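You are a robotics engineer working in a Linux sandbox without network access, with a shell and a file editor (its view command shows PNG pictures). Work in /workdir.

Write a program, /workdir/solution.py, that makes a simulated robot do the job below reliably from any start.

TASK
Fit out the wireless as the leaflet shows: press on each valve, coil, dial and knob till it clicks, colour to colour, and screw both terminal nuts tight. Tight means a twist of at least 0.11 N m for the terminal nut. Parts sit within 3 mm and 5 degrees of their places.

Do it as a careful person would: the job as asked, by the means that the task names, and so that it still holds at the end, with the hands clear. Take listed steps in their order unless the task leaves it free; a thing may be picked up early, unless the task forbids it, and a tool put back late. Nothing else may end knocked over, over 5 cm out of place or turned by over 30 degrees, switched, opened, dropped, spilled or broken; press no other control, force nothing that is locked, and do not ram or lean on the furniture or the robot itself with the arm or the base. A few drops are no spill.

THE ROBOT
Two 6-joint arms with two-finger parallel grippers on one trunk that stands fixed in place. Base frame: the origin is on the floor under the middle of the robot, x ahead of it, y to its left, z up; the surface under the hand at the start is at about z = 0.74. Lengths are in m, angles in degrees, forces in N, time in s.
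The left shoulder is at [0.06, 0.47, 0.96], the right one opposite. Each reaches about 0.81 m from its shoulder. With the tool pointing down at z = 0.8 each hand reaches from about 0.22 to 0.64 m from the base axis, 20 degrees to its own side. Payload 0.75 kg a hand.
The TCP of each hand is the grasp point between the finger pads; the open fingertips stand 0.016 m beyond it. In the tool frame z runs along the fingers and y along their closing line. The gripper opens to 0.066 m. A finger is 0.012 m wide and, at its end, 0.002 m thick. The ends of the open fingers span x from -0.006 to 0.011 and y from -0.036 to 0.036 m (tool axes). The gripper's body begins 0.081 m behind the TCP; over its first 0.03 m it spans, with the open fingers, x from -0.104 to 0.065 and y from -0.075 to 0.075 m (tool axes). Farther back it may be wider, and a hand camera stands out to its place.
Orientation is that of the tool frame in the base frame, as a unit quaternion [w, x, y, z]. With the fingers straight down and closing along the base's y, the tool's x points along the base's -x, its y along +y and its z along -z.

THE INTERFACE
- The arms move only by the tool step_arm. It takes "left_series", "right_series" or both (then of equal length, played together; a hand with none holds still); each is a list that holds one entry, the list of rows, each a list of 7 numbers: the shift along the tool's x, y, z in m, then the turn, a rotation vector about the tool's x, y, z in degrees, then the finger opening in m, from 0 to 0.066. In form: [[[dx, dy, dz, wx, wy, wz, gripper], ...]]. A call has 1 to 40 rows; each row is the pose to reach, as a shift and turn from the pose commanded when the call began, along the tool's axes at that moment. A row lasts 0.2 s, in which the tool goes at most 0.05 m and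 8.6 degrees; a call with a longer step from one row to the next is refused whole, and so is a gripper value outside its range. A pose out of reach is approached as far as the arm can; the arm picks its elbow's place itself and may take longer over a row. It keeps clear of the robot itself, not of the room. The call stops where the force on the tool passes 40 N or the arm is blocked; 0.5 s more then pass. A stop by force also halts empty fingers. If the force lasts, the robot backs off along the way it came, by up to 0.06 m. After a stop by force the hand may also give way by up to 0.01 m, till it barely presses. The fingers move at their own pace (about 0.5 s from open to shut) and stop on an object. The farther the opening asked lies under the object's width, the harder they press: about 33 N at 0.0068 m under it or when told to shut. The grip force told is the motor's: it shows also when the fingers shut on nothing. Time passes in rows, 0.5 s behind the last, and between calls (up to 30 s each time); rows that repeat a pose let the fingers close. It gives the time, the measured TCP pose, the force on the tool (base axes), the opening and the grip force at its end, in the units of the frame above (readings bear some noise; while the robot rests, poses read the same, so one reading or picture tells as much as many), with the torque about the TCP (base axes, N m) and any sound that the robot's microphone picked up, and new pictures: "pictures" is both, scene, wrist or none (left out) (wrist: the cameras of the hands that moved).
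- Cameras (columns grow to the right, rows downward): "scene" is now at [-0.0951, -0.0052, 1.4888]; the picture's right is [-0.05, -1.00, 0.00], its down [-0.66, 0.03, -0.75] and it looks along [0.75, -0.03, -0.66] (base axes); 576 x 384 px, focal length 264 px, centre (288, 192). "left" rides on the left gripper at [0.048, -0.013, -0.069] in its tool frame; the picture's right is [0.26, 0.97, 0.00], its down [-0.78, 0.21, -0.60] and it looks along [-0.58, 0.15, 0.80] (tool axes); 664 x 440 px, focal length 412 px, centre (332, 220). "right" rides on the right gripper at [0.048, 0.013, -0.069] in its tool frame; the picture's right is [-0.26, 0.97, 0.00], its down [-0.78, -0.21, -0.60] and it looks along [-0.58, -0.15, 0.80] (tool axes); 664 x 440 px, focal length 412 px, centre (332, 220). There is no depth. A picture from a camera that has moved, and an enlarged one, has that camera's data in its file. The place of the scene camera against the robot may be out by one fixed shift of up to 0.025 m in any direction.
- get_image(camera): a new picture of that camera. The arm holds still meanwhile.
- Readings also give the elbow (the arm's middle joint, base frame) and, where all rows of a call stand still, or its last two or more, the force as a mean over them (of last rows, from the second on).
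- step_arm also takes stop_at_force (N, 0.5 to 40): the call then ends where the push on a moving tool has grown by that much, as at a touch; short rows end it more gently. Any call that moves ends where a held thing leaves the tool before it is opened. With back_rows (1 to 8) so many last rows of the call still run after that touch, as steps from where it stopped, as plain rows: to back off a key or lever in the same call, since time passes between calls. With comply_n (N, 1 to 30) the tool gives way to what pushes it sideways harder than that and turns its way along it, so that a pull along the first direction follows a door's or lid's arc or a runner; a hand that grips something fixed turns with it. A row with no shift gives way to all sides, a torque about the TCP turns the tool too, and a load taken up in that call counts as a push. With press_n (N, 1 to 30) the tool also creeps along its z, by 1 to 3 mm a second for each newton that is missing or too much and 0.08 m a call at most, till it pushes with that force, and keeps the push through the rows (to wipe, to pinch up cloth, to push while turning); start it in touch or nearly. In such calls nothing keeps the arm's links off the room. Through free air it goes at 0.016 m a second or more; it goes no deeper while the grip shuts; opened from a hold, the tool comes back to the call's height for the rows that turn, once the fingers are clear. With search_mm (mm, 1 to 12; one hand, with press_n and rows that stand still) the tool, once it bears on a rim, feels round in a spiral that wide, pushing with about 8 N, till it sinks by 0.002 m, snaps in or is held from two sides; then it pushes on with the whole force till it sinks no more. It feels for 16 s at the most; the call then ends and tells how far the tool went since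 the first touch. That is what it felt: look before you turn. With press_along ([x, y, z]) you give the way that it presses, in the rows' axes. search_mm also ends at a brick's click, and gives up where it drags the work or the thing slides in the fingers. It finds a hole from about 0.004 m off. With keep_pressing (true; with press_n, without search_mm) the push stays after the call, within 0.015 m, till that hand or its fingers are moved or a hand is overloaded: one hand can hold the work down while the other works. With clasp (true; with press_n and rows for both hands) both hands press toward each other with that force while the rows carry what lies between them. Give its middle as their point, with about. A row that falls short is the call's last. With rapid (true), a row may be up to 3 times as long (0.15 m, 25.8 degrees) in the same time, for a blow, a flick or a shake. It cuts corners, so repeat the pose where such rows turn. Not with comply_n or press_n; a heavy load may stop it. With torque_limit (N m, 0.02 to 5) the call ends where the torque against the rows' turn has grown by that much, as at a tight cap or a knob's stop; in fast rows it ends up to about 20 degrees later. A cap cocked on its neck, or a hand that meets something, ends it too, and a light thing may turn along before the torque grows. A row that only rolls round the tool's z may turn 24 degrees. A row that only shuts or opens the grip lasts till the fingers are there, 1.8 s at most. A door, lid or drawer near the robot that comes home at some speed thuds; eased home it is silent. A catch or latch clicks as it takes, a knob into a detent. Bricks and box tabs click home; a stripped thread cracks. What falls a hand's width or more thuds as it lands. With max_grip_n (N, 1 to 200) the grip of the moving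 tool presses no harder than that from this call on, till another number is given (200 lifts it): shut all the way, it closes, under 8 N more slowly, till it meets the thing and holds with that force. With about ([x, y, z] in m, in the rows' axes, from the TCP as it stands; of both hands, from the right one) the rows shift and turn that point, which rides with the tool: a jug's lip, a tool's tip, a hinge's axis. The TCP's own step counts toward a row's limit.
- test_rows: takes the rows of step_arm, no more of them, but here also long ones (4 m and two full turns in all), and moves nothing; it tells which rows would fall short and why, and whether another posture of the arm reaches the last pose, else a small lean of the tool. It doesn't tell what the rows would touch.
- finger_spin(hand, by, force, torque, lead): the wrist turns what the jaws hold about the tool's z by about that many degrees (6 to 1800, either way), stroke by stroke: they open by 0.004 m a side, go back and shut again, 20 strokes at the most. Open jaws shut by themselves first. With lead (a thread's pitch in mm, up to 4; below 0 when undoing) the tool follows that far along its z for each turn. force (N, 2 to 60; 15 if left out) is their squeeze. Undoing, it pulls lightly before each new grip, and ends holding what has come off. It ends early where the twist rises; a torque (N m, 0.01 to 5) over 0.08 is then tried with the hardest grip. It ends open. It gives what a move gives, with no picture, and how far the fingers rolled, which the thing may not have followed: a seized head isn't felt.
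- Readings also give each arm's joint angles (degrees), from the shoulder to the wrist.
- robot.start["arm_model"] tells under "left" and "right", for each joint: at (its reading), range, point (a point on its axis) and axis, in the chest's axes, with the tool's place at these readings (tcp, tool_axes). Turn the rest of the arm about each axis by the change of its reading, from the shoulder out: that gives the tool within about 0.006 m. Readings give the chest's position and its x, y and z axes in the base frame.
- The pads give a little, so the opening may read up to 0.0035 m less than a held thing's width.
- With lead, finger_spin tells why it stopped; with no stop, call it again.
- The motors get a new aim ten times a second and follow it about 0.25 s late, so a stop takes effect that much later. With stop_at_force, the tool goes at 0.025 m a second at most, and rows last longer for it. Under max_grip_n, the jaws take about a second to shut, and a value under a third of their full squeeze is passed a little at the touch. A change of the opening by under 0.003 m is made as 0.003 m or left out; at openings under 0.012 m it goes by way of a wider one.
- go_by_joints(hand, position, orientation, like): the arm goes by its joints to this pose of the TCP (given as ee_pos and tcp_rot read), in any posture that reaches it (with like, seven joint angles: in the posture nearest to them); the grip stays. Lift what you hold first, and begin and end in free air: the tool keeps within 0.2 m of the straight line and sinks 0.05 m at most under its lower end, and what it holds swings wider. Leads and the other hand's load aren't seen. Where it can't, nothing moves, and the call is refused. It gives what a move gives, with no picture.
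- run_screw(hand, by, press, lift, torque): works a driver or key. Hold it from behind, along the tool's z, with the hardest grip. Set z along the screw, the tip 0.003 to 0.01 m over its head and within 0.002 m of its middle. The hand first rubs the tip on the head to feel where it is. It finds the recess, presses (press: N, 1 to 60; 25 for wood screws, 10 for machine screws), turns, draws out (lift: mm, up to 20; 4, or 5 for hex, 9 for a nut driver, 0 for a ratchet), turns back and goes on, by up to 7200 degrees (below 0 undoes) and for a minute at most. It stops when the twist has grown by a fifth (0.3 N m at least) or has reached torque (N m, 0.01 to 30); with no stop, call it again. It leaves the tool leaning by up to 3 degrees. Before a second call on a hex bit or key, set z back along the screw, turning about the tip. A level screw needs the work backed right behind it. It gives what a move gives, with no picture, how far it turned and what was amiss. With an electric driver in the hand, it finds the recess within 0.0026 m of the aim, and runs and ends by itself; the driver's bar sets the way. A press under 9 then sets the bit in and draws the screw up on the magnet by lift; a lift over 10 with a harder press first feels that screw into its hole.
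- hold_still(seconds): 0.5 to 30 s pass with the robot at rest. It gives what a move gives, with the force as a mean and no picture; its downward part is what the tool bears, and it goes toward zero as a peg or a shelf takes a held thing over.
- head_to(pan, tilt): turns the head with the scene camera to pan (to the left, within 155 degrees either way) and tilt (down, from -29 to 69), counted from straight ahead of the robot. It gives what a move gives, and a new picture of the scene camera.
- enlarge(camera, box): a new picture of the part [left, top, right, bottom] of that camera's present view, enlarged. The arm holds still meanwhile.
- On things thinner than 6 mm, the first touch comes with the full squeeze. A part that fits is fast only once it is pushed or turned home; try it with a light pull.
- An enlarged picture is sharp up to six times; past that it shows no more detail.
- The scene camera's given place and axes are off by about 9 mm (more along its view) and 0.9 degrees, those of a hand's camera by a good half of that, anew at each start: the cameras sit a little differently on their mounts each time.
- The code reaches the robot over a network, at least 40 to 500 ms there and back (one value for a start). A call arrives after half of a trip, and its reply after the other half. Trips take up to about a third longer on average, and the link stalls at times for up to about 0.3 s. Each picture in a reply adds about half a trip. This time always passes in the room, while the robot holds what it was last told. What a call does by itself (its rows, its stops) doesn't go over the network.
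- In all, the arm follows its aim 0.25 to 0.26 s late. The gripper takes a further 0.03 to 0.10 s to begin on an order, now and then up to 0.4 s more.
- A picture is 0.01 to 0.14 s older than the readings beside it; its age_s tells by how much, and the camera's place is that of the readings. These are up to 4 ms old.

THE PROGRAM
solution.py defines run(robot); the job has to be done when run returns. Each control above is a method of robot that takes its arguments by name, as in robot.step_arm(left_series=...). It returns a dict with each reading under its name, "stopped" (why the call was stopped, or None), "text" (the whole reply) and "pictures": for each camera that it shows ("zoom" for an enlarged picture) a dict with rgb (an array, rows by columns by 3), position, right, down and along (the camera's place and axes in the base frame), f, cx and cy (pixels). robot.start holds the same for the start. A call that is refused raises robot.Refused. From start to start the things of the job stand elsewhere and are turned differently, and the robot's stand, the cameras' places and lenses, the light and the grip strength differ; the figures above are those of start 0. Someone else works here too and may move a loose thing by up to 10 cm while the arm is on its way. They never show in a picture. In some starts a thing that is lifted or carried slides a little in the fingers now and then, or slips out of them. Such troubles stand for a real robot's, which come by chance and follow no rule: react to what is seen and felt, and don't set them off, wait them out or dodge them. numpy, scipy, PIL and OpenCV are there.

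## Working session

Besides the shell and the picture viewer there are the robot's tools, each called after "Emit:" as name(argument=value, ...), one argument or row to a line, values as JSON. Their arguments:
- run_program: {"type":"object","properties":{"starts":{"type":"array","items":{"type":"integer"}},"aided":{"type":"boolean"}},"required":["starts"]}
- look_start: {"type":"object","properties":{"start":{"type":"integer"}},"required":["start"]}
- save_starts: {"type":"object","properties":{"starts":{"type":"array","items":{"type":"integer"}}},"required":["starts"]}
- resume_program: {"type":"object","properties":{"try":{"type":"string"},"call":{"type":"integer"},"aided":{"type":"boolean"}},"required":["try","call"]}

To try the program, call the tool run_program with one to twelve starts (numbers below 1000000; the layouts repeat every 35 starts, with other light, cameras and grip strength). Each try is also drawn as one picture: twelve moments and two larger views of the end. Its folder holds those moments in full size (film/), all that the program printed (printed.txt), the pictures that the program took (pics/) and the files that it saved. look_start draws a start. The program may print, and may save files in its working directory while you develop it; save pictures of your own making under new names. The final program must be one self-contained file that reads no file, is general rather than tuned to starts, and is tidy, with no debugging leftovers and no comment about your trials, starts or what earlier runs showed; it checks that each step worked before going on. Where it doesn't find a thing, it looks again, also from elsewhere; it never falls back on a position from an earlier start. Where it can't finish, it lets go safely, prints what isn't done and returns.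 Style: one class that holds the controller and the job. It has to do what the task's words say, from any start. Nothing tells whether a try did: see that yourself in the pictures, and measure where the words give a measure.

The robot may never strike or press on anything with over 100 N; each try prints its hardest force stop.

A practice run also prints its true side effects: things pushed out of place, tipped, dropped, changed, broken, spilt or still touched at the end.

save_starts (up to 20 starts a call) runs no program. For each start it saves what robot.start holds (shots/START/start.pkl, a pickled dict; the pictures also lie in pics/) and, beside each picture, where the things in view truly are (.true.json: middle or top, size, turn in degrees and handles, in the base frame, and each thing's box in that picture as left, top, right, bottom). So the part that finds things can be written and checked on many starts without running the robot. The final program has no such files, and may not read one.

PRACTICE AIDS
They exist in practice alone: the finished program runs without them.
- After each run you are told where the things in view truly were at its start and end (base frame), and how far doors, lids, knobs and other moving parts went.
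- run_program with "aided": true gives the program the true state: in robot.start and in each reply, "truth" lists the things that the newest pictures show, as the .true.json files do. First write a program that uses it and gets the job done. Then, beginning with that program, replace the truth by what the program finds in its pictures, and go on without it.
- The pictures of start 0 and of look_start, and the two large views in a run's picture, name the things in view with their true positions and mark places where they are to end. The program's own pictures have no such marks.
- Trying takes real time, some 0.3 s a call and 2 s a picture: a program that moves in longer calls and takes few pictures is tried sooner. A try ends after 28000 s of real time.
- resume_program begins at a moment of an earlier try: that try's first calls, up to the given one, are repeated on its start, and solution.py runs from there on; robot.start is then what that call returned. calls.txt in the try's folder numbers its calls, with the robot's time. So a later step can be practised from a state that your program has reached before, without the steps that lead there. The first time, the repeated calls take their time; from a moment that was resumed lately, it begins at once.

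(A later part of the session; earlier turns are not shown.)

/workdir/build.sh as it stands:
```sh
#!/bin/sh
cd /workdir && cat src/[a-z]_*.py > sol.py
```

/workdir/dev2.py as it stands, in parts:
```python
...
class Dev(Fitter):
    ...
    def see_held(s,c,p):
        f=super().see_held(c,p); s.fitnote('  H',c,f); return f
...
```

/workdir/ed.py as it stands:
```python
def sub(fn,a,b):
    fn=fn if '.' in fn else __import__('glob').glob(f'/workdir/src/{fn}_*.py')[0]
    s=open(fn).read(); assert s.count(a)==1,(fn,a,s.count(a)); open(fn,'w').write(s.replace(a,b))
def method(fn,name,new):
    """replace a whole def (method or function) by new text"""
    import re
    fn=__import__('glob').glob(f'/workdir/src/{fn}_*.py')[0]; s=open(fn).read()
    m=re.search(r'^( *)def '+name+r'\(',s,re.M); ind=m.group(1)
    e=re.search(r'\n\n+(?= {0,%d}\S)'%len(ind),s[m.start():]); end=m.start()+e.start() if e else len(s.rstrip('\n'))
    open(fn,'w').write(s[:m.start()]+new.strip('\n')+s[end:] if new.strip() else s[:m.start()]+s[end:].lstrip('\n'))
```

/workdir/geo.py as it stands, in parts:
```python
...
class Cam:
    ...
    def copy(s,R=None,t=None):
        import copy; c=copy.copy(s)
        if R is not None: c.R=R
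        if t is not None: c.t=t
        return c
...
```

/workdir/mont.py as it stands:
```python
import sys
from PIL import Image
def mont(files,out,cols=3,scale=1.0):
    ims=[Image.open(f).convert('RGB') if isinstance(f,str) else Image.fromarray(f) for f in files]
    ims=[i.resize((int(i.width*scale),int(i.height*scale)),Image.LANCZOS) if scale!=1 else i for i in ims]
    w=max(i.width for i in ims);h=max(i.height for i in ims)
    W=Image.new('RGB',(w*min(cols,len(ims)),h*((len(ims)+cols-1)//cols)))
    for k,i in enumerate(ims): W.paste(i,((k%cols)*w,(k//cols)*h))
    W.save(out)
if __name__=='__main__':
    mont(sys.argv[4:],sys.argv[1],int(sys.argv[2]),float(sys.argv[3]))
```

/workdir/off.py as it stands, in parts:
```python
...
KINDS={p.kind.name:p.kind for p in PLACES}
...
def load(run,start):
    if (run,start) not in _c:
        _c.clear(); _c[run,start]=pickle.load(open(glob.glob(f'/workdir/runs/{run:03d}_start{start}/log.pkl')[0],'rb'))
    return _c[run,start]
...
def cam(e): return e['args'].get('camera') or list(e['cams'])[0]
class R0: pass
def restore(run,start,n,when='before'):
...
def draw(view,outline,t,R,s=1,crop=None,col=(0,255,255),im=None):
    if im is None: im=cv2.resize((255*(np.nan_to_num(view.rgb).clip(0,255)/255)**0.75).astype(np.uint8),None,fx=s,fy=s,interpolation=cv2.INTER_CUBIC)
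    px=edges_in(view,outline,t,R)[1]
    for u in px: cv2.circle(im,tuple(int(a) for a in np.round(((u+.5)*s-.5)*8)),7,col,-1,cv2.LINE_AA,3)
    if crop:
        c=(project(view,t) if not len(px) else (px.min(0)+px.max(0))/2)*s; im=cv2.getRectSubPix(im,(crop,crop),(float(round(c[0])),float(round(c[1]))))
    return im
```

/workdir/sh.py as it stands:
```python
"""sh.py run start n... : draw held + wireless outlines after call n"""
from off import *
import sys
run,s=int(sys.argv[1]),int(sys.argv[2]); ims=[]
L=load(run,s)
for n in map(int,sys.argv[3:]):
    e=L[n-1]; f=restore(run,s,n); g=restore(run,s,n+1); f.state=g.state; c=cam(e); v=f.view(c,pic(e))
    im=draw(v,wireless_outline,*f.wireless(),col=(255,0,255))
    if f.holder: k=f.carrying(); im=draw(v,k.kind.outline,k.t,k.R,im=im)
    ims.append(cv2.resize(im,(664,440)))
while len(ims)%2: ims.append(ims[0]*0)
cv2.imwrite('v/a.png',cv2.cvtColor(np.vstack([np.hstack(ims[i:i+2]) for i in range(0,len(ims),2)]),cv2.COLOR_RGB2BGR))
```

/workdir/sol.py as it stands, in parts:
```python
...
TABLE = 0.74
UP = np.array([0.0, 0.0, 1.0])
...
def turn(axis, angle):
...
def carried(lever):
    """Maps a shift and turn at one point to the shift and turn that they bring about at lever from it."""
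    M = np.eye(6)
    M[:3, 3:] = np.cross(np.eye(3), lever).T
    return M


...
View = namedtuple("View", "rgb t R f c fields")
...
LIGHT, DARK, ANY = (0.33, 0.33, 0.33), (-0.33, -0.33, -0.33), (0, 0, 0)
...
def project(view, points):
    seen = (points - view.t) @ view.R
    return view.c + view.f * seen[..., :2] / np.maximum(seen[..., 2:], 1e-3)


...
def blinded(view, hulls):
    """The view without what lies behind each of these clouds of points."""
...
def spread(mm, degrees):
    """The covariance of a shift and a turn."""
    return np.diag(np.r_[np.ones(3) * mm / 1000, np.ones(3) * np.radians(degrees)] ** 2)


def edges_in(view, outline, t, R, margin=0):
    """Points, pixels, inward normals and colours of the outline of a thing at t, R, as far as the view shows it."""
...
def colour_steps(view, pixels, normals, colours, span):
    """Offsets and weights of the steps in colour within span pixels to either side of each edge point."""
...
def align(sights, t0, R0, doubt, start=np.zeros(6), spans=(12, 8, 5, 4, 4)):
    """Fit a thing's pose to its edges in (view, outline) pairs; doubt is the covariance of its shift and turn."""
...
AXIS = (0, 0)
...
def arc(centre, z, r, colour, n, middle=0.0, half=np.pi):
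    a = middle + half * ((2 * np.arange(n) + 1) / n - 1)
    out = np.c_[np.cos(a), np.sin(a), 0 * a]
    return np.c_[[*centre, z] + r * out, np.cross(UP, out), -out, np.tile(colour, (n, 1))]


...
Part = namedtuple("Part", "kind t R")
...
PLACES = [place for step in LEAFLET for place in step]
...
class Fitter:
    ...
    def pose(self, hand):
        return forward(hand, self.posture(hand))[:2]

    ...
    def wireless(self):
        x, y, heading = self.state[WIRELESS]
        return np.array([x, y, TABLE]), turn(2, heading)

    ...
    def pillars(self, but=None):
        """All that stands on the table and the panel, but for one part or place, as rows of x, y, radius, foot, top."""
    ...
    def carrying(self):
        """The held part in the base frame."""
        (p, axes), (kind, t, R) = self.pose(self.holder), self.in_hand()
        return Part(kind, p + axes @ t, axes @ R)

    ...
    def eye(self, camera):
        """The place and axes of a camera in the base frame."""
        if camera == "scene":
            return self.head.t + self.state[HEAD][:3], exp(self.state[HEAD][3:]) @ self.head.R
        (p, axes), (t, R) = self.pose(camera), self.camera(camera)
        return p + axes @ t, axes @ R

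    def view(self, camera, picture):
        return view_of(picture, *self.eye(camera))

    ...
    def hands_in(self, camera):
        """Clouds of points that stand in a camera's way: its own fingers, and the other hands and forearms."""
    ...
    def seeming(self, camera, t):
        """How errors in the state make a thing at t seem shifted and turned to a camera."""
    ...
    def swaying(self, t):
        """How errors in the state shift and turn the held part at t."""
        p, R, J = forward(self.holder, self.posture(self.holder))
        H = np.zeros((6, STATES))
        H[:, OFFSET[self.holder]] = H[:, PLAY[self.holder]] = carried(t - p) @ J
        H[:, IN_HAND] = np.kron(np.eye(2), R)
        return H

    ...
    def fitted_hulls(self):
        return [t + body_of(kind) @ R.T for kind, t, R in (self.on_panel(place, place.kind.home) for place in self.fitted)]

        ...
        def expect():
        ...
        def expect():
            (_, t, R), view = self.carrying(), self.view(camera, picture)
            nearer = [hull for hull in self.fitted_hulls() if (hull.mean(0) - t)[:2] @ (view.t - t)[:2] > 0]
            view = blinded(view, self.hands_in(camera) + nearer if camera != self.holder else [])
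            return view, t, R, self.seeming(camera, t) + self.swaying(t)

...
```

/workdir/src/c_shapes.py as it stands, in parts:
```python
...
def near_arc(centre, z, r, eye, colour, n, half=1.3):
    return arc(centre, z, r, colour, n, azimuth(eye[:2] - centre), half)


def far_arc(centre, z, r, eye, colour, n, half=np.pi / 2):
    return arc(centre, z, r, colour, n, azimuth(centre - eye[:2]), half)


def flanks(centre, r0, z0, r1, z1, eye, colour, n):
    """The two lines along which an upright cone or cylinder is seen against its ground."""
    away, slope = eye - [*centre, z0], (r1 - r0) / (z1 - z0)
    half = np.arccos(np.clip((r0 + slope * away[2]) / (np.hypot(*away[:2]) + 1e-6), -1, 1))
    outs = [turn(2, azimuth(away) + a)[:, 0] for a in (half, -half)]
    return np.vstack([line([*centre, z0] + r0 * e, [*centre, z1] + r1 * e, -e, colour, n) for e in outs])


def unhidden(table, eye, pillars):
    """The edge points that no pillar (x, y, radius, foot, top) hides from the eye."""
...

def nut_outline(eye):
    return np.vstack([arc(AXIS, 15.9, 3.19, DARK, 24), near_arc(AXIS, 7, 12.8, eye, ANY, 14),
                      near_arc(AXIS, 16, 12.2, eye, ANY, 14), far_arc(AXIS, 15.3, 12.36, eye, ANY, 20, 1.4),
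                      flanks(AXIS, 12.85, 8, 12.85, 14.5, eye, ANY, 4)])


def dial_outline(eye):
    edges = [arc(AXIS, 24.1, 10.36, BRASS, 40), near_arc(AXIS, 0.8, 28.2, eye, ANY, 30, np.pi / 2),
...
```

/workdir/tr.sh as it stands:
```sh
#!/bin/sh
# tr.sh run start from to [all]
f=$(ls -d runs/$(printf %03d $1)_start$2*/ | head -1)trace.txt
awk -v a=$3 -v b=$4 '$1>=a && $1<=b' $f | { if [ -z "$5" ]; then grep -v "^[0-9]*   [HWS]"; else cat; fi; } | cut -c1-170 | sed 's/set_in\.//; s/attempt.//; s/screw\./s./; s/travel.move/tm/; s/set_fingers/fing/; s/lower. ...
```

```bash
cd /workdir; for s in 14 21 25 10 1 12; do echo "== $s"; awk '/PLAN.*coil/{p=1} /PLAN.*valve/{p=0} p' runs/030_start$s/trace.txt | grep "PLAN\|LOOK\|SETIN\|FITTED\|MISHAP\|regrip.close" | cut -c1-110 | sed 's/  */ /g; s/\[ /[/g'; done
```

```text
== 14
472 PLAN 8 purple coil left lean 60 cost 24 [646.9 367.1 738. ] [639. 61.2 796. ]
489 LOOK [-0.1 3.3 28.6] tilt 0.9 true [-0.2 2.5 29. ] tilt 1
494 LOOK [-0.2 -0.7 18.8] tilt 1.0 true [-0.2 -0.5 18. ] tilt 1
500 LOOK [0.3 0.3 6.6] tilt 1.0 true [-0.2 -0.5 6. ] tilt 1
500 SETIN purple_coil sight True
506 FITTED purple coil
508 PLAN 9 orange coil left lean 45 cost 12 [691.4 228.3 734.8] [630.9 114.1 796. ]
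525 LOOK [-3.5 1.3 38.7] tilt 0.3 true [-5.1 -1.9 40. ] tilt 0
530 LOOK [-0.6 2.6 16.5] tilt 1.4 true [-2.1 -0.9 18. ] tilt 1
536 LOOK [0.9 -0.4 10. ] tilt 1.6 true [-1.1 -3.9 12. ] tilt 1
536 SETIN orange_coil sight True
542 LOOK [-0.6 0.7 19.9] tilt 0.8 true [-2.1 -2.9 21. ] tilt 0
548 LOOK [2.1 -1.8 10.3] tilt 1.2 true [0.9 -4.9 12. ] tilt 0
548 SETIN orange_coil sight True
555 LOOK [-1.2 0.5 17.4] tilt 1.2 true [-2.1 -2.9 19. ] tilt 1
561 LOOK [2.9 -3.2 11.2] tilt 1.6 true [2.9 -4.9 11. ] tilt 2
561 SETIN orange_coil feel False
566 LOOK [-0.4 0.7 17.2] tilt 1.5 true [-0.1 -0.9 18. ] tilt 1
573 LOOK [0.2 -1.9 11.4] tilt 1.3 true [-0.1 -2.9 12. ] tilt 1
573 SETIN orange_coil sight False
578 LOOK [-0.9 0.5 14.7] tilt 0.8 true [-1.1 -0.9 15. ] tilt 1
586 LOOK [0.6 2.1 -1.1] tilt 1.3 true [-0.1 0.1 0. ] tilt 0
586 SETIN orange_coil feel True
588 FITTED orange coil
== 21
459 PLAN 9 orange coil left lean 45 cost 6 [659.8 230.9 739.5] [610.1 105.5 796. ]
476 LOOK [-4.6 -0. 36.1] tilt 0.5 true [-4.6 -2.1 37. ] tilt 0
481 LOOK [0. 1.7 18. ] tilt 1.1 true [-0.6 -1.1 19. ] tilt 0
487 LOOK [1.3 -1.3 10.5] tilt 0.5 true [0.4 -4.1 12. ] tilt 0
487 SETIN orange_coil sight False
492 LOOK [0.2 2.3 17.3] tilt 0.3 true [-0.6 -0.1 18. ] tilt 0
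499 LOOK [0.6 1.7 5.7] tilt 0.2 true [-0.6 -0.1 7. ] tilt 0
499 SETIN orange_coil sight True
506 FITTED orange coil
508 PLAN 8 purple coil left lean 60 cost 27 [672.7 293.9 738.5] [620. 54.8 796. ]
525 LOOK [1.4 3. 32. ] tilt 0.9 true [1.5 1.9 32. ] tilt 1
530 LOOK [-0.1 2.6 15.8] tilt 1.0 true [0.5 0.9 16. ] tilt 1
539 LOOK [1.1 -1.3 11.2] tilt 0.6 true [1.5 -2.1 12. ] tilt 0
539 SETIN purple_coil sight False
544 LOOK [0. 1.3 17.4] tilt 0.6 true [0.5 0.9 18. ] tilt 0
551 LOOK [0.1 0.3 6.7] tilt 0.8 true [0.5 -0.1 7. ] tilt 1
551 SETIN purple_coil sight True
557 FITTED purple coil
== 25
485 PLAN 9 orange coil left lean 51 cost 8 [621.1 218.4 738.1] [677.2 116.1 796. ]
502 LOOK [-2.4 0.7 23.1] tilt 0.9 true [-3.1 0.5 22. ] tilt 1
507 LOOK [-0.5 -2.8 19.7] tilt 1.5 true [-0.1 -2.5 19. ] tilt 1
514 LOOK [-0.2 -0.8 3.9] tilt 1.3 true [0.9 0.5 3. ] tilt 2
514 SETIN orange_coil sight True
519 FITTED orange coil
521 PLAN 8 purple coil left lean 54 cost 17 [679.1 271.9 737.9] [666.3 65.8 796. ]
538 LOOK [-2.1 0.8 26.4] tilt 0.6 true [-2.2 1.6 26. ] tilt 1
543 LOOK [-0.7 2. 15. ] tilt 0.8 true [-0.2 2.6 14. ] tilt 1
549 LOOK [1. 0. 10.5] tilt 1.0 true [0.8 -0.4 10. ] tilt 1
549 SETIN purple_coil sight False
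554 LOOK [0.1 0.4 16.6] tilt 0.8 true [-0.2 0.6 16. ] tilt 1
562 LOOK [-0.2 -0.1 1.6] tilt 0.9 true [-0.2 -0.4 1. ] tilt 1
562 SETIN purple_coil sight True
568 FITTED purple coil
== 10
447 PLAN 8 purple coil left lean 63 cost 12 [725.4 325.3 738.1] [647.7 70.1 796. ]
465 LOOK [-1.7 4.7 33.6] tilt 0.5 true [-3.2 1.9 35. ] tilt 0
470 LOOK [1.3 0.6 20.9] tilt 1.1 true [-0.2 -3.1 22. ] tilt 1
479 LOOK [1.6 -1.5 10.2] tilt 1.0 true [-0.2 -4.1 12. ] tilt 1
479 SETIN purple_coil sight True
486 LOOK [-0.1 0.9 19.3] tilt 1.6 true [-1.2 -2.1 20. ] tilt 1
495 LOOK [0.1 1.7 3.1] tilt 0.7 true [-0.2 -0.1 4. ] tilt 0
495 SETIN purple_coil sight True
501 FITTED purple coil
503 PLAN 9 orange coil left lean 45 cost 7 [657.2 217.8 738.1] [645. 121.8 796. ]
522 LOOK [-2.4 -3.1 36.6] tilt 0.6 true [-3.5 -5. 37. ] tilt 0
527 LOOK [-1. -1.7 18.3] tilt 0.7 true [-2.5 -3. 19. ] tilt 0
536 LOOK [0.4 0.8 5. ] tilt 1.1 true [-0.5 -1. 6. ] tilt 1
536 SETIN orange_coil sight True
542 FITTED orange coil
== 1
493 PLAN 8 purple coil left lean 66 cost 22 [628.8 280.9 739.6] [681.7 35. 796. ]
510 LOOK [0.3 4.4 26.4] tilt 0.7 true [-1.1 2.8 27. ] tilt 1
515 LOOK [1.7 -0.2 23.3] tilt 1.0 true [-0.1 -2.2 24. ] tilt 1
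523 LOOK [-0.4 -3.5 11.8] tilt 0.7 true [-1.1 -2.2 12. ] tilt 1
523 SETIN purple_coil sight False
528 LOOK [0.7 0.6 20.6] tilt 0.1 true [-0.1 1.8 21. ] tilt 0
537 LOOK [0.8 -2.3 11.6] tilt 0.8 true [-0.1 -1.2 12. ] tilt 1
537 SETIN purple_coil sight False
542 LOOK [4. 1.2 26.6] tilt 0.7 true [2.9 1.8 27. ] tilt 1
548 LOOK [0.1 0.2 -0.1] tilt 0.7 true [-1.1 -0.2 0. ] tilt 1
548 SETIN purple_coil feel True
550 FITTED purple coil
552 PLAN 9 orange coil left lean 57 cost 9 [677.2 216.7 739.2] [695.1 83.6 796. ]
569 LOOK [-1.9 0.1 34.8] tilt 0.5 true [-4.4 -1.2 35. ] tilt 1
574 LOOK [-0.5 0.4 15.7] tilt 0.5 true [-2.4 -1.2 16. ] tilt 1
580 LOOK [-0.3 0. 6.3] tilt 0.4 true [-1.4 -0.2 6. ] tilt 0
580 SETIN orange_coil sight True
586 FITTED orange coil
== 12
547 PLAN 8 purple coil left lean 66 cost 24 [636.3 366. 743.4] [683.8 42.5 796. ]
565 LOOK [2.1 3.9 29.4] tilt 0.2 true [0.6 2.9 30. ] tilt 0
570 LOOK [1.3 1.2 22.8] tilt 1.2 true [0.6 -0.1 23. ] tilt 1
578 LOOK [-0.8 -2.9 11.7] tilt 0.5 true [-0.4 -3.1 12. ] tilt 0
578 SETIN purple_coil sight False
583 LOOK [0.5 1.7 14.4] tilt 0.5 true [0.6 0.9 15. ] tilt 1
589 LOOK [0.7 0.1 8.5] tilt 0.7 true [0.6 -0.1 9. ] tilt 1
589 SETIN purple_coil sight True
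595 FITTED purple coil
597 PLAN 9 orange coil left lean 57 cost 9 [665. 204.6 739.9] [696.2 92.6 796. ]
614 LOOK [-0.7 -0.7 36.6] tilt 0.3 true [-2. -1.6 37. ] tilt 0
619 LOOK [-1.4 -0.6 17.4] tilt 1.4 true [-3. -1.6 18. ] tilt 0
625 LOOK [-1.1 0. 4.5] tilt 0.6 true [-1. 0.4 4. ] tilt 0
625 SETIN orange_coil sight True
632 FITTED orange coil
```

```bash
cd /workdir; ./tr.sh 30 14 518 537 all; python sh.py 30 14 523 524 525 528 529 530
```

```text
518 l take.close_on.fing 3 F [-20.1 11.8 5.3] Tz -0.27 w 0.0192 
519 l take.move 4 F [-1.9 2.2 -6.6] Tz -0.31 w 0.0192 
520 H left NONE
521 l tm 8 F [18.8 -18.4 -4.8] Tz 0.23 w 0.0192 off [-1.2 -0.6 35.1] tilt 0.4 
522 r watch.tm 15 F [-17.6 -11.9 -1.3] Tz -0.1 w 0.0659 
523 W left NONE
523 H left NONE
524 W right 0.83/88 [0.2 0.3 -0.1] [0.1 -0. 0. ]
524 H right 0.81/64 [-3.6 -1.4 3.5] [-0.1 -0.3 1.1]
525 W scene 0.82/170 [-0.6 0.2 0.4] [0. -0.1 0. ]
525 H scene NONE
525 LOOK [-3.5 1.3 38.7] tilt 0.3 true [-5.1 -1.9 40. ] tilt 0
526 l move 4 F [-4.8 4.8 2.2] Tz 0.06 w 0.0192 off [0. 2.8 23.4] tilt 0.6 
527 l ln 3 F [-16.9 16.7 -0.2] Tz -0.24 w 0.0192 off [-0.8 2.5 17.5] tilt 0.9 
528 W left NONE
528 H left NONE
529 W right 0.83/96 [0.4 0.6 -0.3] [-0. -0. -0.]
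529 H right 0.72/59 [-0.5 -1.5 0. ] [0.3 0.6 1.5]
530 W scene 0.81/155 [-0.5 -0.4 0.3] [0. -0. 0.1]
530 H scene NONE
530 LOOK [-0.6 2.6 16.5] tilt 1.4 true [-2.1 -0.9 18. ] tilt 1
531 l ln 3 F [-16. 17.3 1.3] Tz -0.24 w 0.0192 off [0.1 -0.2 13.9] tilt 1.3 
532 l ln 5 F [11.3 -11.7 4.4] Tz 0.28 w 0.0192 off [0.7 -0.7 9.5] tilt 1.0 
533 l ln 3 F [11.8 -11.9 6.1] Tz 0.26 w 0.0192 off [1.6 -1.5 9.5] tilt 0.8 
534 W left NONE
534 H left NONE
535 W right 0.82/100 [0.3 0.1 -0.1] [-0. 0. -0.]
535 H right 0.66/52 [-1.5 -0.3 1.6] [1.3 0.4 0.9]
536 W scene 0.81/145 [-0.2 -0.2 -0. ] [-0.1 -0. -0. ]
536 H scene NONE
536 LOOK [0.9 -0.4 10. ] tilt 1.6 true [-1.1 -3.9 12. ] tilt 1
536 SETIN orange_coil sight True
537 l press.push 4 F [6.8 -8.3 11.4] Tz 0.23 w 0.0189 off [1.2 -0.5 9.9] tilt 1.4 
```

View /workdir/v/a.png

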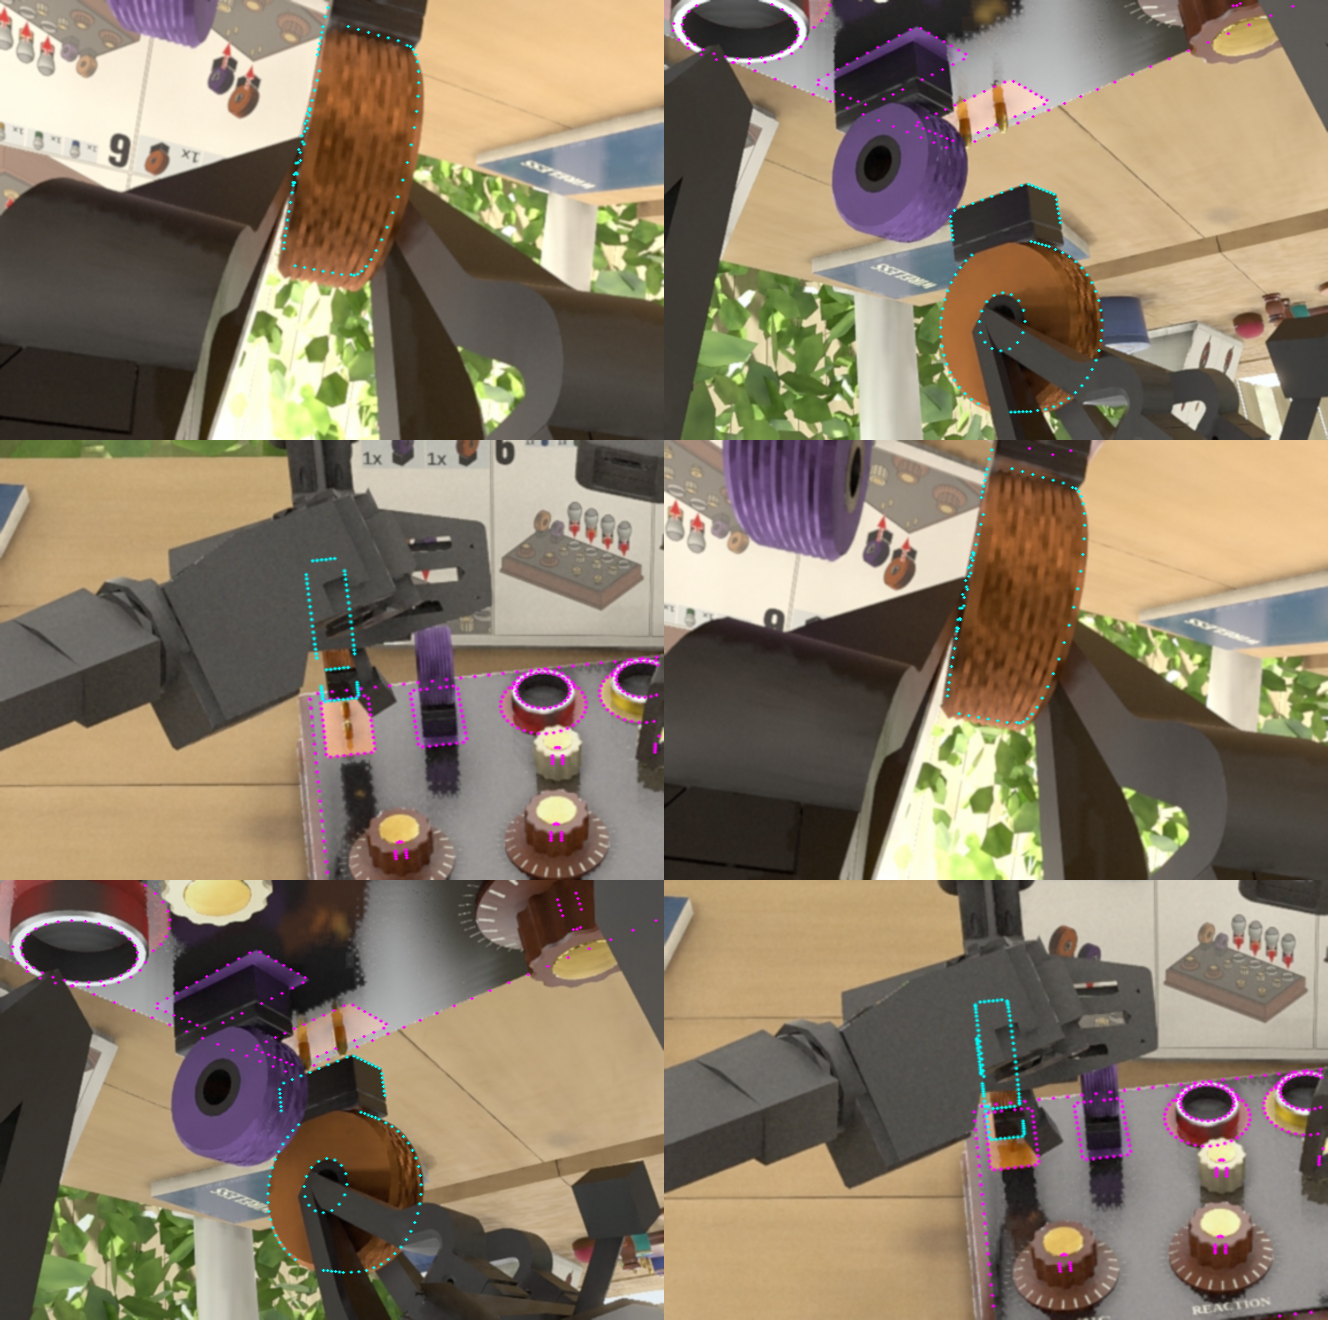

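```bash
cd /workdir; cat > hb.py <<'EOF'
"""collect held-part pictures with truth into H.pkl"""
from off import *
import sys
out=[]
for run,starts in ((29,(3,4,5,6,7,8)),(30,(1,10,12,13,14,16,21,25,29))):
  for s in starts:
    L=load(run,s); T={}
    for e in L[:-1]:
        if e.get('truth'): T=e['truth']
        if 'look' in e['by'] and e['cams'] and e.get('truth'):
            n=e['n']; f=restore(run,s,n); 
            if not f.holder: continue
            c=cam(e); k=f.carrying(); ts=[t for t in T if k.kind.name in t['name']]; w=[t for t in T if 'wireless' in t['name']]
            if not ts or not w: continue
            t=min(ts,key=lambda t:np.linalg.norm(np.array(t['centre'])[:2]-k.t[:2]))
            if np.linalg.norm(np.array(t['centre'])[:2]-k.t[:2])>.02: continue
            out.append(dict(run=run,s=s,n=n,cam=c,pic=list(e['cams'].values())[0],before=e['before'],after=L[n]['before'],reply={a:b for a,b in [x for x in L[:n] if 'left_ee_pos' in x][-1].items() if a.startswith(('left','right'))},t=t,w=w[0],kind=k.kind.name))
    print(run,s,len(out),flush=True)
pickle.dump(out,open('H.pkl','wb'))
EOF
time python hb.py; ls -la H.pkl; python - <<'EOF'
import pickle
H=pickle.load(open('/workdir/H.pkl','rb')); print(H[5]['t']); print(H[5]['w'])
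import collections; print(collections.Counter((h['kind'].split()[-1],'own' if h['cam']==h['before']['holder'] else 'scene' if h['cam']=='scene' else 'watch') for h in H))
EOF
```

```text
29 3 102
29 4 216
29 5 360
29 6 468
29 7 582
29 8 695
30 1 818
30 10 930
30 12 1047
30 13 1075
30 14 1214
30 16 1248
30 21 1362
30 25 1505
30 29 1539
-rw-r--r-- 1 agent agent 234656955 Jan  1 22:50 H.pkl
{'name': 'terminal nut', 'centre': [0.526, -0.07, 0.816], 'size': [0.026, 0.026, 0.016], 'yaw': -95.0, 'tilt': 17, 'foot_top_z': [0.803, 0.829]}
{'name': 'valve wireless', 'centre': [0.582, -0.006, 0.776], 'size': [0.36, 0.21, 0.073], 'yaw': -87.0, 'tilt': 0, 'foot_top_z': [0.74, 0.813]}
Counter({('knob', 'own'): 184, ('knob', 'watch'): 184, ('valve', 'own'): 166, ('valve', 'watch'): 166, ('valve', 'scene'): 166, ('nut', 'own'): 110, ('nut', 'watch'): 110, ('coil', 'own'): 97, ('coil', 'watch'): 97, ('coil', 'scene'): 97, ('dial', 'own'): 74, ('dial', 'watch'): 74, ('knob', 'scene'): 8, ('nut', 'scene'): 4, ('dial', 'scene'): 2})
real	0m6.845s
user	0m4.157s
sys	0m0.920s
```

```bash
cd /workdir; cat > hv.py <<'EOF'
from off import *
import sys,collections
H=pickle.load(open('H.pkl','rb')); P0=pickle.load(open('shots/0/start.pkl','rb'))['pictures']
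def mk(h,when='after'):
    r=R0(); r.start=dict(h['reply'],pictures=P0); f=Fitter(r); s=h[when]
    for k in ('state','doubt','mount','aim','opening','last_seen','holder'): setattr(f,k,pickle.loads(pickle.dumps(s[k])))
    P=lambda p:Part(KINDS[p[0]],*p[1:])
    f.held=P(s['held']); f.fitted=[PLACES[i] for i in s['fitted']]; f.head=View(None,*s['head'][:2],s['head'][-1],0,{})
    return f
def role(h): return 'own' if h['cam']==h['before']['holder'] else 'scene' if h['cam']=='scene' else 'watch'
def picture(h): return dict(h['pic'],rgb=cv2.imdecode(h['pic']['rgb'],1))
def true_foot(h,f):
    """true foot of the held part, in the frame in which f has the wireless"""
    t,w=h['t'],h['w']; kind=KINDS[h['kind']]
    z=np.mean(t['foot_top_z'])/2+t['centre'][2]/2-t['size'][2]/2
    rel=turn(2,np.radians(w['yaw'])).T@(np.r_[t['centre'][:2],z]-np.r_[w['centre'][:2],TABLE])
    tw,Rw=f.wireless(); return tw+Rw@rel
if __name__=='__main__':
  E=collections.defaultdict(list)
  for h in H:
    if role(h)!=sys.argv[1] or h['t']['tilt']>1 or (sys.argv[2:] and not any(a in h['kind'] for a in sys.argv[2:])): continue
    f=mk(h); c=h['cam']; v=f.view(c,picture(h)); k=f.carrying(); tt=true_foot(h,f)
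    keep={}
    def correct(expect,outline,blur,agree): keep['x']=expect(),outline
    f.correct=correct; f.see_held(c,picture(h)); (view,t,R,_),outline=keep['x']
    fit=align([(view,outline)],tt,R,spread(6,.5),np.zeros(6),(8,5,4,4))
    ray=tt+k.kind.pillars[0][2]/2000*UP-v.t; d=np.linalg.norm(ray); ray/=d; side=np.cross(UP,ray); side/=np.linalg.norm(side)
    e=(fit.t-tt)*1000; E[h['kind'] if 'coil' in h['kind'] else h['kind'].split()[-1]].append([e@ray,e@ray/d/10,e@side,e@np.cross(ray,side),fit.agree,fit.count])
  np.set_printoptions(precision=2)
  print('ray mm, ray %, side, up, agree, count')
  for k,e in E.items(): e=np.array(e); m=np.median(e,0); print(k,len(e),m,'sd',1.48*np.median(abs(e-m),0),'p10',np.percentile(e[:,4:],10,axis=0))
EOF
python hv.py watch; python hv.py own; python hv.py scene
```

```text
ray mm, ray %, side, up, agree, count
nut 69 [-2.09 -0.74  0.08  0.1   0.7  18.  ] sd [2.53 0.86 0.75 0.33 0.07 2.96] p10 [ 0.62 15.  ]
knob 132 [-0.78 -0.27  0.19  0.36  0.77 23.5 ] sd [2.2  0.77 0.44 0.28 0.05 3.7 ] p10 [ 0.69 19.  ]
dial 46 [ 4.8   1.62  0.21  0.06  0.58 79.  ] sd [ 3.83  1.3   0.88  0.57  0.06 10.36] p10 [ 0.51 60.  ]
purple coil 43 [ 1.13  0.4   0.08 -0.24  0.77 71.  ] sd [0.88 0.31 0.65 0.24 0.03 2.96] p10 [ 0.66 65.  ]
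orange coil 45 [ 1.22  0.43  0.15 -0.16  0.7  64.  ] sd [ 0.72  0.26  0.42  0.17  0.06 10.36] p10 [ 0.65 51.  ]
valve 136 [ 0.49  0.19 -0.21  0.04  0.78 91.5 ] sd [1.09 0.4  0.66 0.32 0.05 5.18] p10 [ 0.6 87. ]
ray mm, ray %, side, up, agree, count
nut 69 [-0.7  -0.73  0.07  0.28  0.71 80.  ] sd [1.74 1.78 0.6  0.33 0.05 0.  ] p10 [ 0.63 80.  ]
knob 132 [ 0.03  0.03  0.17  0.28  0.73 82.  ] sd [0.65 0.67 0.43 0.35 0.04 0.  ] p10 [ 0.65 82.  ]
dial 46 [-0.16 -0.16 -0.04 -0.14  0.66 96.  ] sd [0.63 0.67 0.62 0.33 0.03 2.96] p10 [ 0.63 87.  ]
purple coil 43 [-0.26 -0.27  0.18 -0.67  0.47 55.  ] sd [ 1.3   1.35  1.04  0.85  0.2  17.76] p10 [ 0.33 44.6 ]
orange coil 45 [ 0.84  0.96  0.86 -0.18  0.43 61.  ] sd [ 1.32  1.35  0.69  0.69  0.13 26.64] p10 [ 0.32 42.  ]
valve 136 [-0.39 -0.41  0.12  0.25  0.75 68.  ] sd [ 0.91  0.95  0.86  0.58  0.04 11.1 ] p10 [ 0.68 53.  ]
ray mm, ray %, side, up, agree, count
purple coil 43 [0. 0. 0. 0. 0. 0.] sd [0. 0. 0. 0. 0. 0.] p10 [0. 0.]
orange coil 45 [0. 0. 0. 0. 0. 0.] sd [0. 0. 0. 0. 0. 0.] p10 [0. 0.]
valve 136 [ 0.14  0.01 -0.02 -0.04  0.75 32.  ] sd [ 1.09  0.11  0.61  0.73  0.09 29.6 ] p10 [0.56 8.  ]
knob 5 [0. 0. 0. 0. 0. 0.] sd [0. 0. 0. 0. 0. 0.] p10 [0. 0.]
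nut 1 [0. 0. 0. 0. 0. 0.] sd [0. 0. 0. 0. 0. 0.] p10 [0. 0.]
```

```bash
cd /workdir; cp -r src src_030; python - <<'EOF'
from ed import *
method('e','see_held','''
    def see_held(self, camera, picture):
        def expect():
            (_, t, R), view = self.carrying(), self.view(camera, picture)
            across = self.pose(self.holder)[1][:, 1]
            hulls = [hull for hull in self.hands_in(camera) if ((hull - t) @ across * ((view.t - t) @ across)).max() > 0]
            hulls += [hull for hull in self.fitted_hulls() if (hull.mean(0) - t)[:2] @ (view.t - t)[:2] > 0]
            return blinded(view, [] if own else hulls), t, R, self.seeming(camera, t) + self.swaying(t)

        top, own = self.held.kind.pillars[0][2], camera == self.holder
        lever, ray = carried(-top / 2000 * UP), np.r_[self.carrying().t - self.eye(camera)[0], 0, 0, 0]
        blur = lever @ spread(0.2, 0.8 if own else 70 / top) @ lever.T + np.outer(ray, ray) * (0.015 if own else 0.03) ** 2
        return self.correct(expect, self.held.kind.outline, blur, 0.5 if own else 0.6)
''')
EOF
./build.sh; python hv.py watch
cat > hs.py <<'EOF'
"""hs.py role kind [step] : montage of held pictures with the outline at the true place"""
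from hv import *
hs=[h for h in H if role(h)==sys.argv[1] and sys.argv[2] in h['kind'] and h['t']['tilt']<=1]; ims=[]
for h in [hs[i] for i in np.linspace(int(sys.argv[3]) if sys.argv[3:] else 0,len(hs)-1,12).astype(int)]:
    f=mk(h); c=h['cam']; tt=true_foot(h,f); keep={}
    def correct(expect,outline,blur,agree): keep['x']=expect(),outline
    f.correct=correct; f.see_held(c,picture(h)); (view,t,R,_),outline=keep['x']; v=f.view(c,picture(h))
    fit=align([(view,outline)],tt,R,spread(6,.5),np.zeros(6),(8,5,4,4)); k=KINDS[h['kind']]
    size=max(k.pillars[0][2],2*max(p[1] for p in k.pillars))/1000*v.f/np.linalg.norm(tt-v.t); s=max(1,round(230/size,1))
    im=cv2.resize((255*(v.rgb.clip(0,255)/255)**0.7).astype(np.uint8),None,fx=s,fy=s,interpolation=cv2.INTER_CUBIC)
    im=draw(view,outline,fit.t,fit.R,s,im=im); c=project(v,fit.t+k.pillars[0][2]/2000*UP)*s
    im=cv2.getRectSubPix(im,(330,330),(float(round(c[0])),float(round(c[1]))))[::-1,::-1].copy()
    cv2.putText(im,'%d/%d %.2f'%(h['s'],h['n'],fit.agree),(3,14),0,.5,(255,0,0),1); ims.append(im)
cv2.imwrite('v/a.png',cv2.cvtColor(np.vstack([np.hstack(ims[i:i+4]) for i in range(0,12,4)]),cv2.COLOR_RGB2BGR))
EOF
python hs.py watch nut
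```

```text
ray mm, ray %, side, up, agree, count
nut 69 [-4.46 -1.55  0.09  0.16  0.71 21.  ] sd [3.04 1.09 0.77 0.35 0.06 5.92] p10 [ 0.63 16.8 ]
knob 132 [-0.48 -0.16  0.26  0.33  0.75 31.  ] sd [ 2.47  0.85  0.5   0.25  0.06 11.84] p10 [ 0.63 22.  ]
dial 46 [ 6.02  2.06  0.05  0.08  0.59 92.5 ] sd [5.03 1.71 0.87 0.45 0.04 8.14] p10 [ 0.53 79.5 ]
purple coil 43 [ 1.09  0.38  0.07 -0.24  0.75 74.  ] sd [0.98 0.31 0.66 0.24 0.05 4.44] p10 [ 0.63 65.  ]
orange coil 45 [ 0.72  0.27  0.1  -0.12  0.66 73.  ] sd [ 0.8   0.3   0.45  0.22  0.06 11.84] p10 [ 0.6 57.4]
valve 136 [ 0.49  0.19 -0.21  0.04  0.78 91.5 ] sd [1.09 0.4  0.66 0.32 0.05 5.18] p10 [ 0.6 87. ]
```

View /workdir/v/a.png

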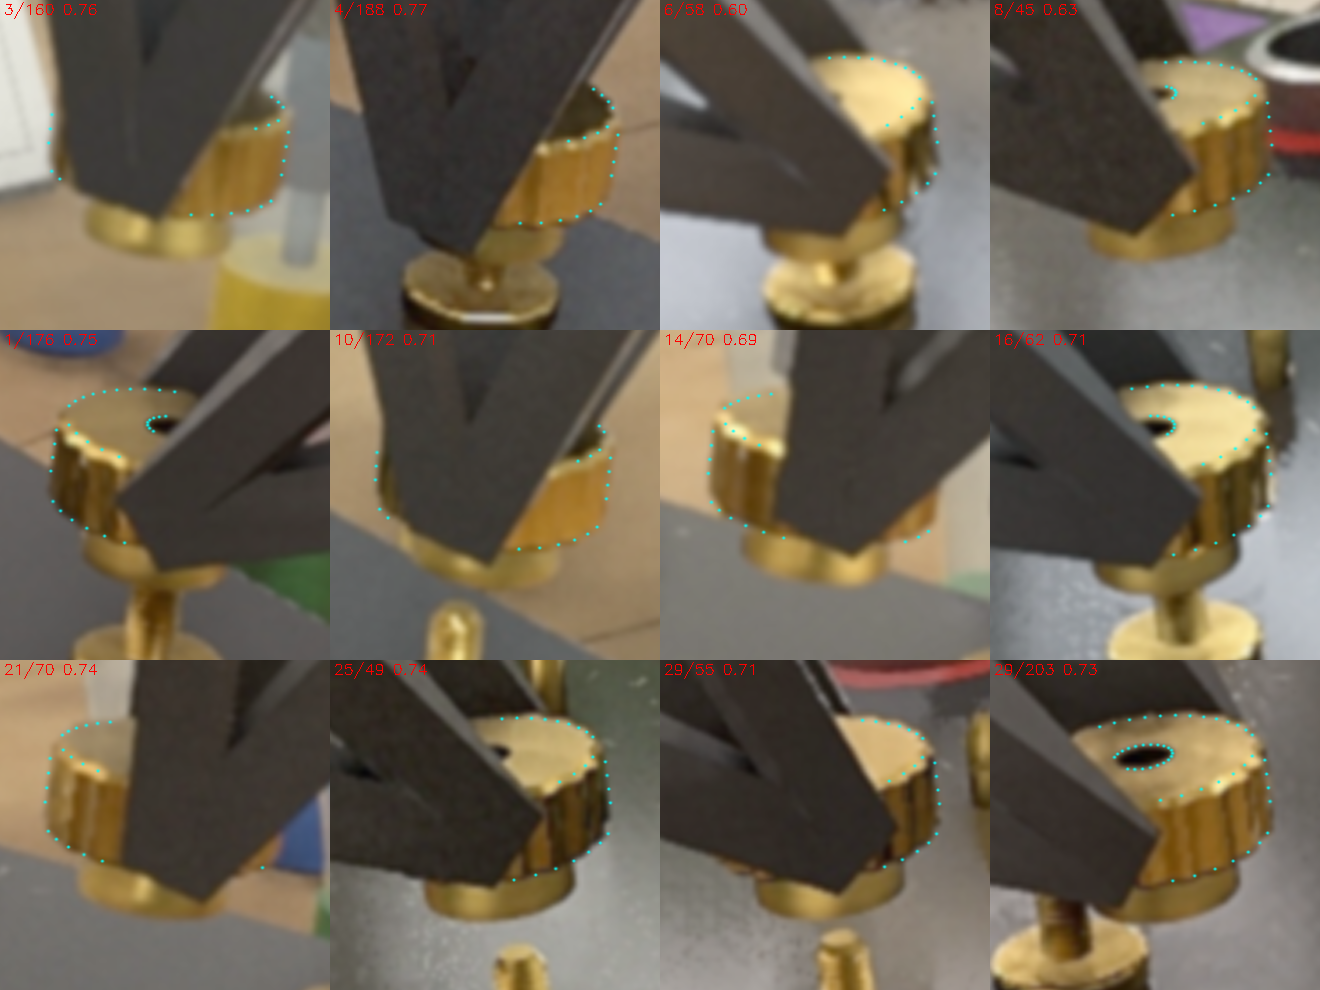

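```bash
cd /workdir; cat > hf.py <<'EOF'
"""bundle-fit of outline parameters on held pictures (truth as a prior)"""
from hv import *
def gather(kind,roles=('own','watch'),step=1):
    G=[]
    for h in [h for h in H if role(h) in roles and kind in h['kind'] and h['t']['tilt']<=1][::step]:
        f=mk(h); keep={}
        def correct(expect,outline,blur,agree): keep['x']=expect()
        f.correct=correct; f.see_held(h['cam'],picture(h)); view,t,R,_=keep['x']; tt=true_foot(h,f)
        c=project(view,tt+.02*UP).astype(int); x0,y0=np.maximum(c-170,0)
        G.append((role(h),view._replace(rgb=view.rgb[y0:y0+340,x0:x0+340].copy(),c=view.c-[x0,y0]),tt,R))
    return G
def score(G,outline,prior=6,show=True):
    E=collections.defaultdict(list)
    for r,view,tt,R in G:
        fit=align([(view,outline)],tt,R,spread(prior,.5),np.zeros(6),(8,5,4,4)); ray=tt-view.t; d=np.linalg.norm(ray); ray/=d
        side=np.cross(UP,ray); side/=np.linalg.norm(side); e=(fit.t-tt)*1000
        E[r].append([e@ray,e@ray/d/10,e@side,e@np.cross(ray,side),fit.agree,fit.count])
    np.set_printoptions(precision=2)
    for k,e in E.items(): e=np.array(e); m=np.median(e,0); print('  ',k,len(e),m,'sd',1.48*np.median(abs(e-m),0)[:5],'p10',np.percentile(e[:,4:],10,axis=0))
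def residuals(G,pieces,prior=.7):
    """mean offset (mm, inward) of each piece, with the pose held near the truth"""
    whole=lambda eye:np.vstack([p(eye) for p in pieces.values()]); out=collections.defaultdict(list)
    for r,view,tt,R in G:
        fit=align([(view,whole)],tt,R,spread(prior,.5),np.zeros(6),(6,4,4))
        for name,p in pieces.items():
            pts,px,nr,col=edges_in(view,p,fit.t,fit.R)
            if len(pts)<3: continue
            o,w=colour_steps(view,px,nr,col,5); w=w*np.exp(-.5*(o/2)**2); k=w.argmax(1); i=np.arange(len(k)); good=w[i,k]>.15
            if good.sum()>2: out[r,name].append([np.median(o[i,k][good])*np.linalg.norm(tt-view.t)/view.f*1000,good.mean(),len(pts)])
    for k,v in sorted(out.items()): v=np.array(v); print('  ',k,len(v),'inward %.2f sd %.2f good %.2f n %.0f'%(np.median(v[:,0]),v[:,0].std(),v[:,1].mean(),v[:,2].mean()))
EOF
cat > w1.py <<'EOF'
from hf import *
G=gather('nut')
for r,z,col in ((8.7,.3,ANY),(8.7,.3,BRASS)):
    hide=lambda t,eye:unhidden(t,eye,[(0,0,12.3,7.3,16)])
    pieces=dict(hole=lambda eye:arc(AXIS, 15.9, 3.19, DARK, 24),low=lambda eye:near_arc(AXIS, 7, 12.8, eye, ANY, 14),
      top=lambda eye:near_arc(AXIS, 16, 12.2, eye, ANY, 14),far=lambda eye:far_arc(AXIS, 15.3, 12.36, eye, ANY, 20, 1.4),fl=lambda eye:flanks(AXIS, 12.85, 8, 12.85, 14.5, eye, ANY, 4),
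      col=lambda eye:hide(near_arc(AXIS,z,r,eye,col,20),eye),cf=lambda eye:hide(flanks(AXIS,r+.2,.8,r+.2,4.5,eye,col,3),eye))
    residuals(G,pieces); score(G,lambda eye:np.vstack([p(eye) for p in pieces.values()]))
EOF
python w1.py
```

```text
   ('own', 'cf') 30 inward 0.43 sd 0.27 good 0.75 n 6
   ('own', 'col') 59 inward -0.06 sd 0.11 good 0.95 n 17
   ('own', 'far') 69 inward -0.07 sd 0.07 good 0.94 n 20
   ('own', 'fl') 69 inward 0.06 sd 0.12 good 0.82 n 8
   ('own', 'hole') 69 inward 0.11 sd 0.07 good 0.96 n 24
   ('own', 'low') 69 inward -0.14 sd 0.17 good 0.94 n 14
   ('own', 'top') 69 inward 0.14 sd 0.10 good 0.95 n 14
   ('watch', 'cf') 29 inward 0.25 sd 0.25 good 0.87 n 4
   ('watch', 'col') 69 inward -0.02 sd 0.15 good 0.93 n 17
   ('watch', 'far') 49 inward -0.32 sd 0.22 good 0.98 n 8
   ('watch', 'fl') 68 inward -0.03 sd 0.25 good 0.96 n 5
   ('watch', 'hole') 20 inward 0.07 sd 0.28 good 0.93 n 12
   ('watch', 'low') 69 inward -0.09 sd 0.16 good 0.97 n 7
   ('watch', 'top') 53 inward -0.67 sd 0.58 good 0.96 n 5
   own 69 [ -0.8   -0.81  -0.03   0.2    0.69 100.  ] sd [1.25 1.24 0.47 0.42 0.05] p10 [ 0.64 84.  ]
   watch 69 [-5.72 -1.87 -0.06  0.14  0.7  44.  ] sd [4.76 1.52 0.76 0.26 0.05] p10 [ 0.61 36.8 ]
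   ('own', 'cf') 28 inward 0.46 sd 0.27 good 0.73 n 6
   ('own', 'col') 56 inward -0.02 sd 0.15 good 0.86 n 18
   ('own', 'far') 69 inward -0.06 sd 0.08 good 0.95 n 20
   ('own', 'fl') 68 inward 0.05 sd 0.16 good 0.82 n 8
   ('own', 'hole') 69 inward 0.11 sd 0.08 good 0.96 n 24
   ('own', 'low') 69 inward -0.18 sd 0.17 good 0.93 n 14
   ('own', 'top') 69 inward 0.14 sd 0.10 good 0.95 n 14
   ('watch', 'cf') 18 inward 0.37 sd 0.41 good 0.84 n 4
   ('watch', 'col') 68 inward 0.08 sd 0.15 good 0.80 n 17
   ('watch', 'far') 50 inward -0.20 sd 0.23 good 0.97 n 8
   ('watch', 'fl') 69 inward -0.08 sd 0.30 good 0.96 n 5
   ('watch', 'hole') 19 inward 0.04 sd 0.27 good 0.93 n 12
   ('watch', 'low') 69 inward -0.27 sd 0.19 good 0.97 n 7
   ('watch', 'top') 51 inward -0.76 sd 0.63 good 0.96 n 5
   own 69 [-0.51 -0.56 -0.16  0.27  0.68 98.  ] sd [1.15 1.17 0.56 0.37 0.05] p10 [ 0.64 84.  ]
   watch 69 [-3.23 -1.08 -0.17  0.31  0.66 44.  ] sd [3.88 1.23 0.84 0.33 0.09] p10 [ 0.49 36.  ]
```

```bash
cd /workdir; python - <<'EOF'
from ed import *
method('c','nut_outline','''
def nut_outline(eye):
    collar = np.vstack([near_arc(AXIS, 0.3, 8.7, eye, ANY, 22), flanks(AXIS, 8.6, 0.8, 8.6, 4.5, eye, ANY, 3)])
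    return np.vstack([arc(AXIS, 15.9, 3.12, DARK, 24), near_arc(AXIS, 7, 12.85, eye, ANY, 14),
                      near_arc(AXIS, 15.9, 12.2, eye, ANY, 14), far_arc(AXIS, 15.4, 12.4, eye, ANY, 20, 1.4),
                      flanks(AXIS, 12.85, 8, 12.85, 14.5, eye, ANY, 4), unhidden(collar, eye, [(0, 0, 12.3, 7.3, 16)])])
''')
sub('e',"(0.015 if own else 0.03) ** 2","(0.015 if own else 0.5 / top) ** 2")
EOF
./build.sh; python hs.py own coil; cp v/a.png v/b.png; python hs.py watch dial
```

```text
(no output)
```

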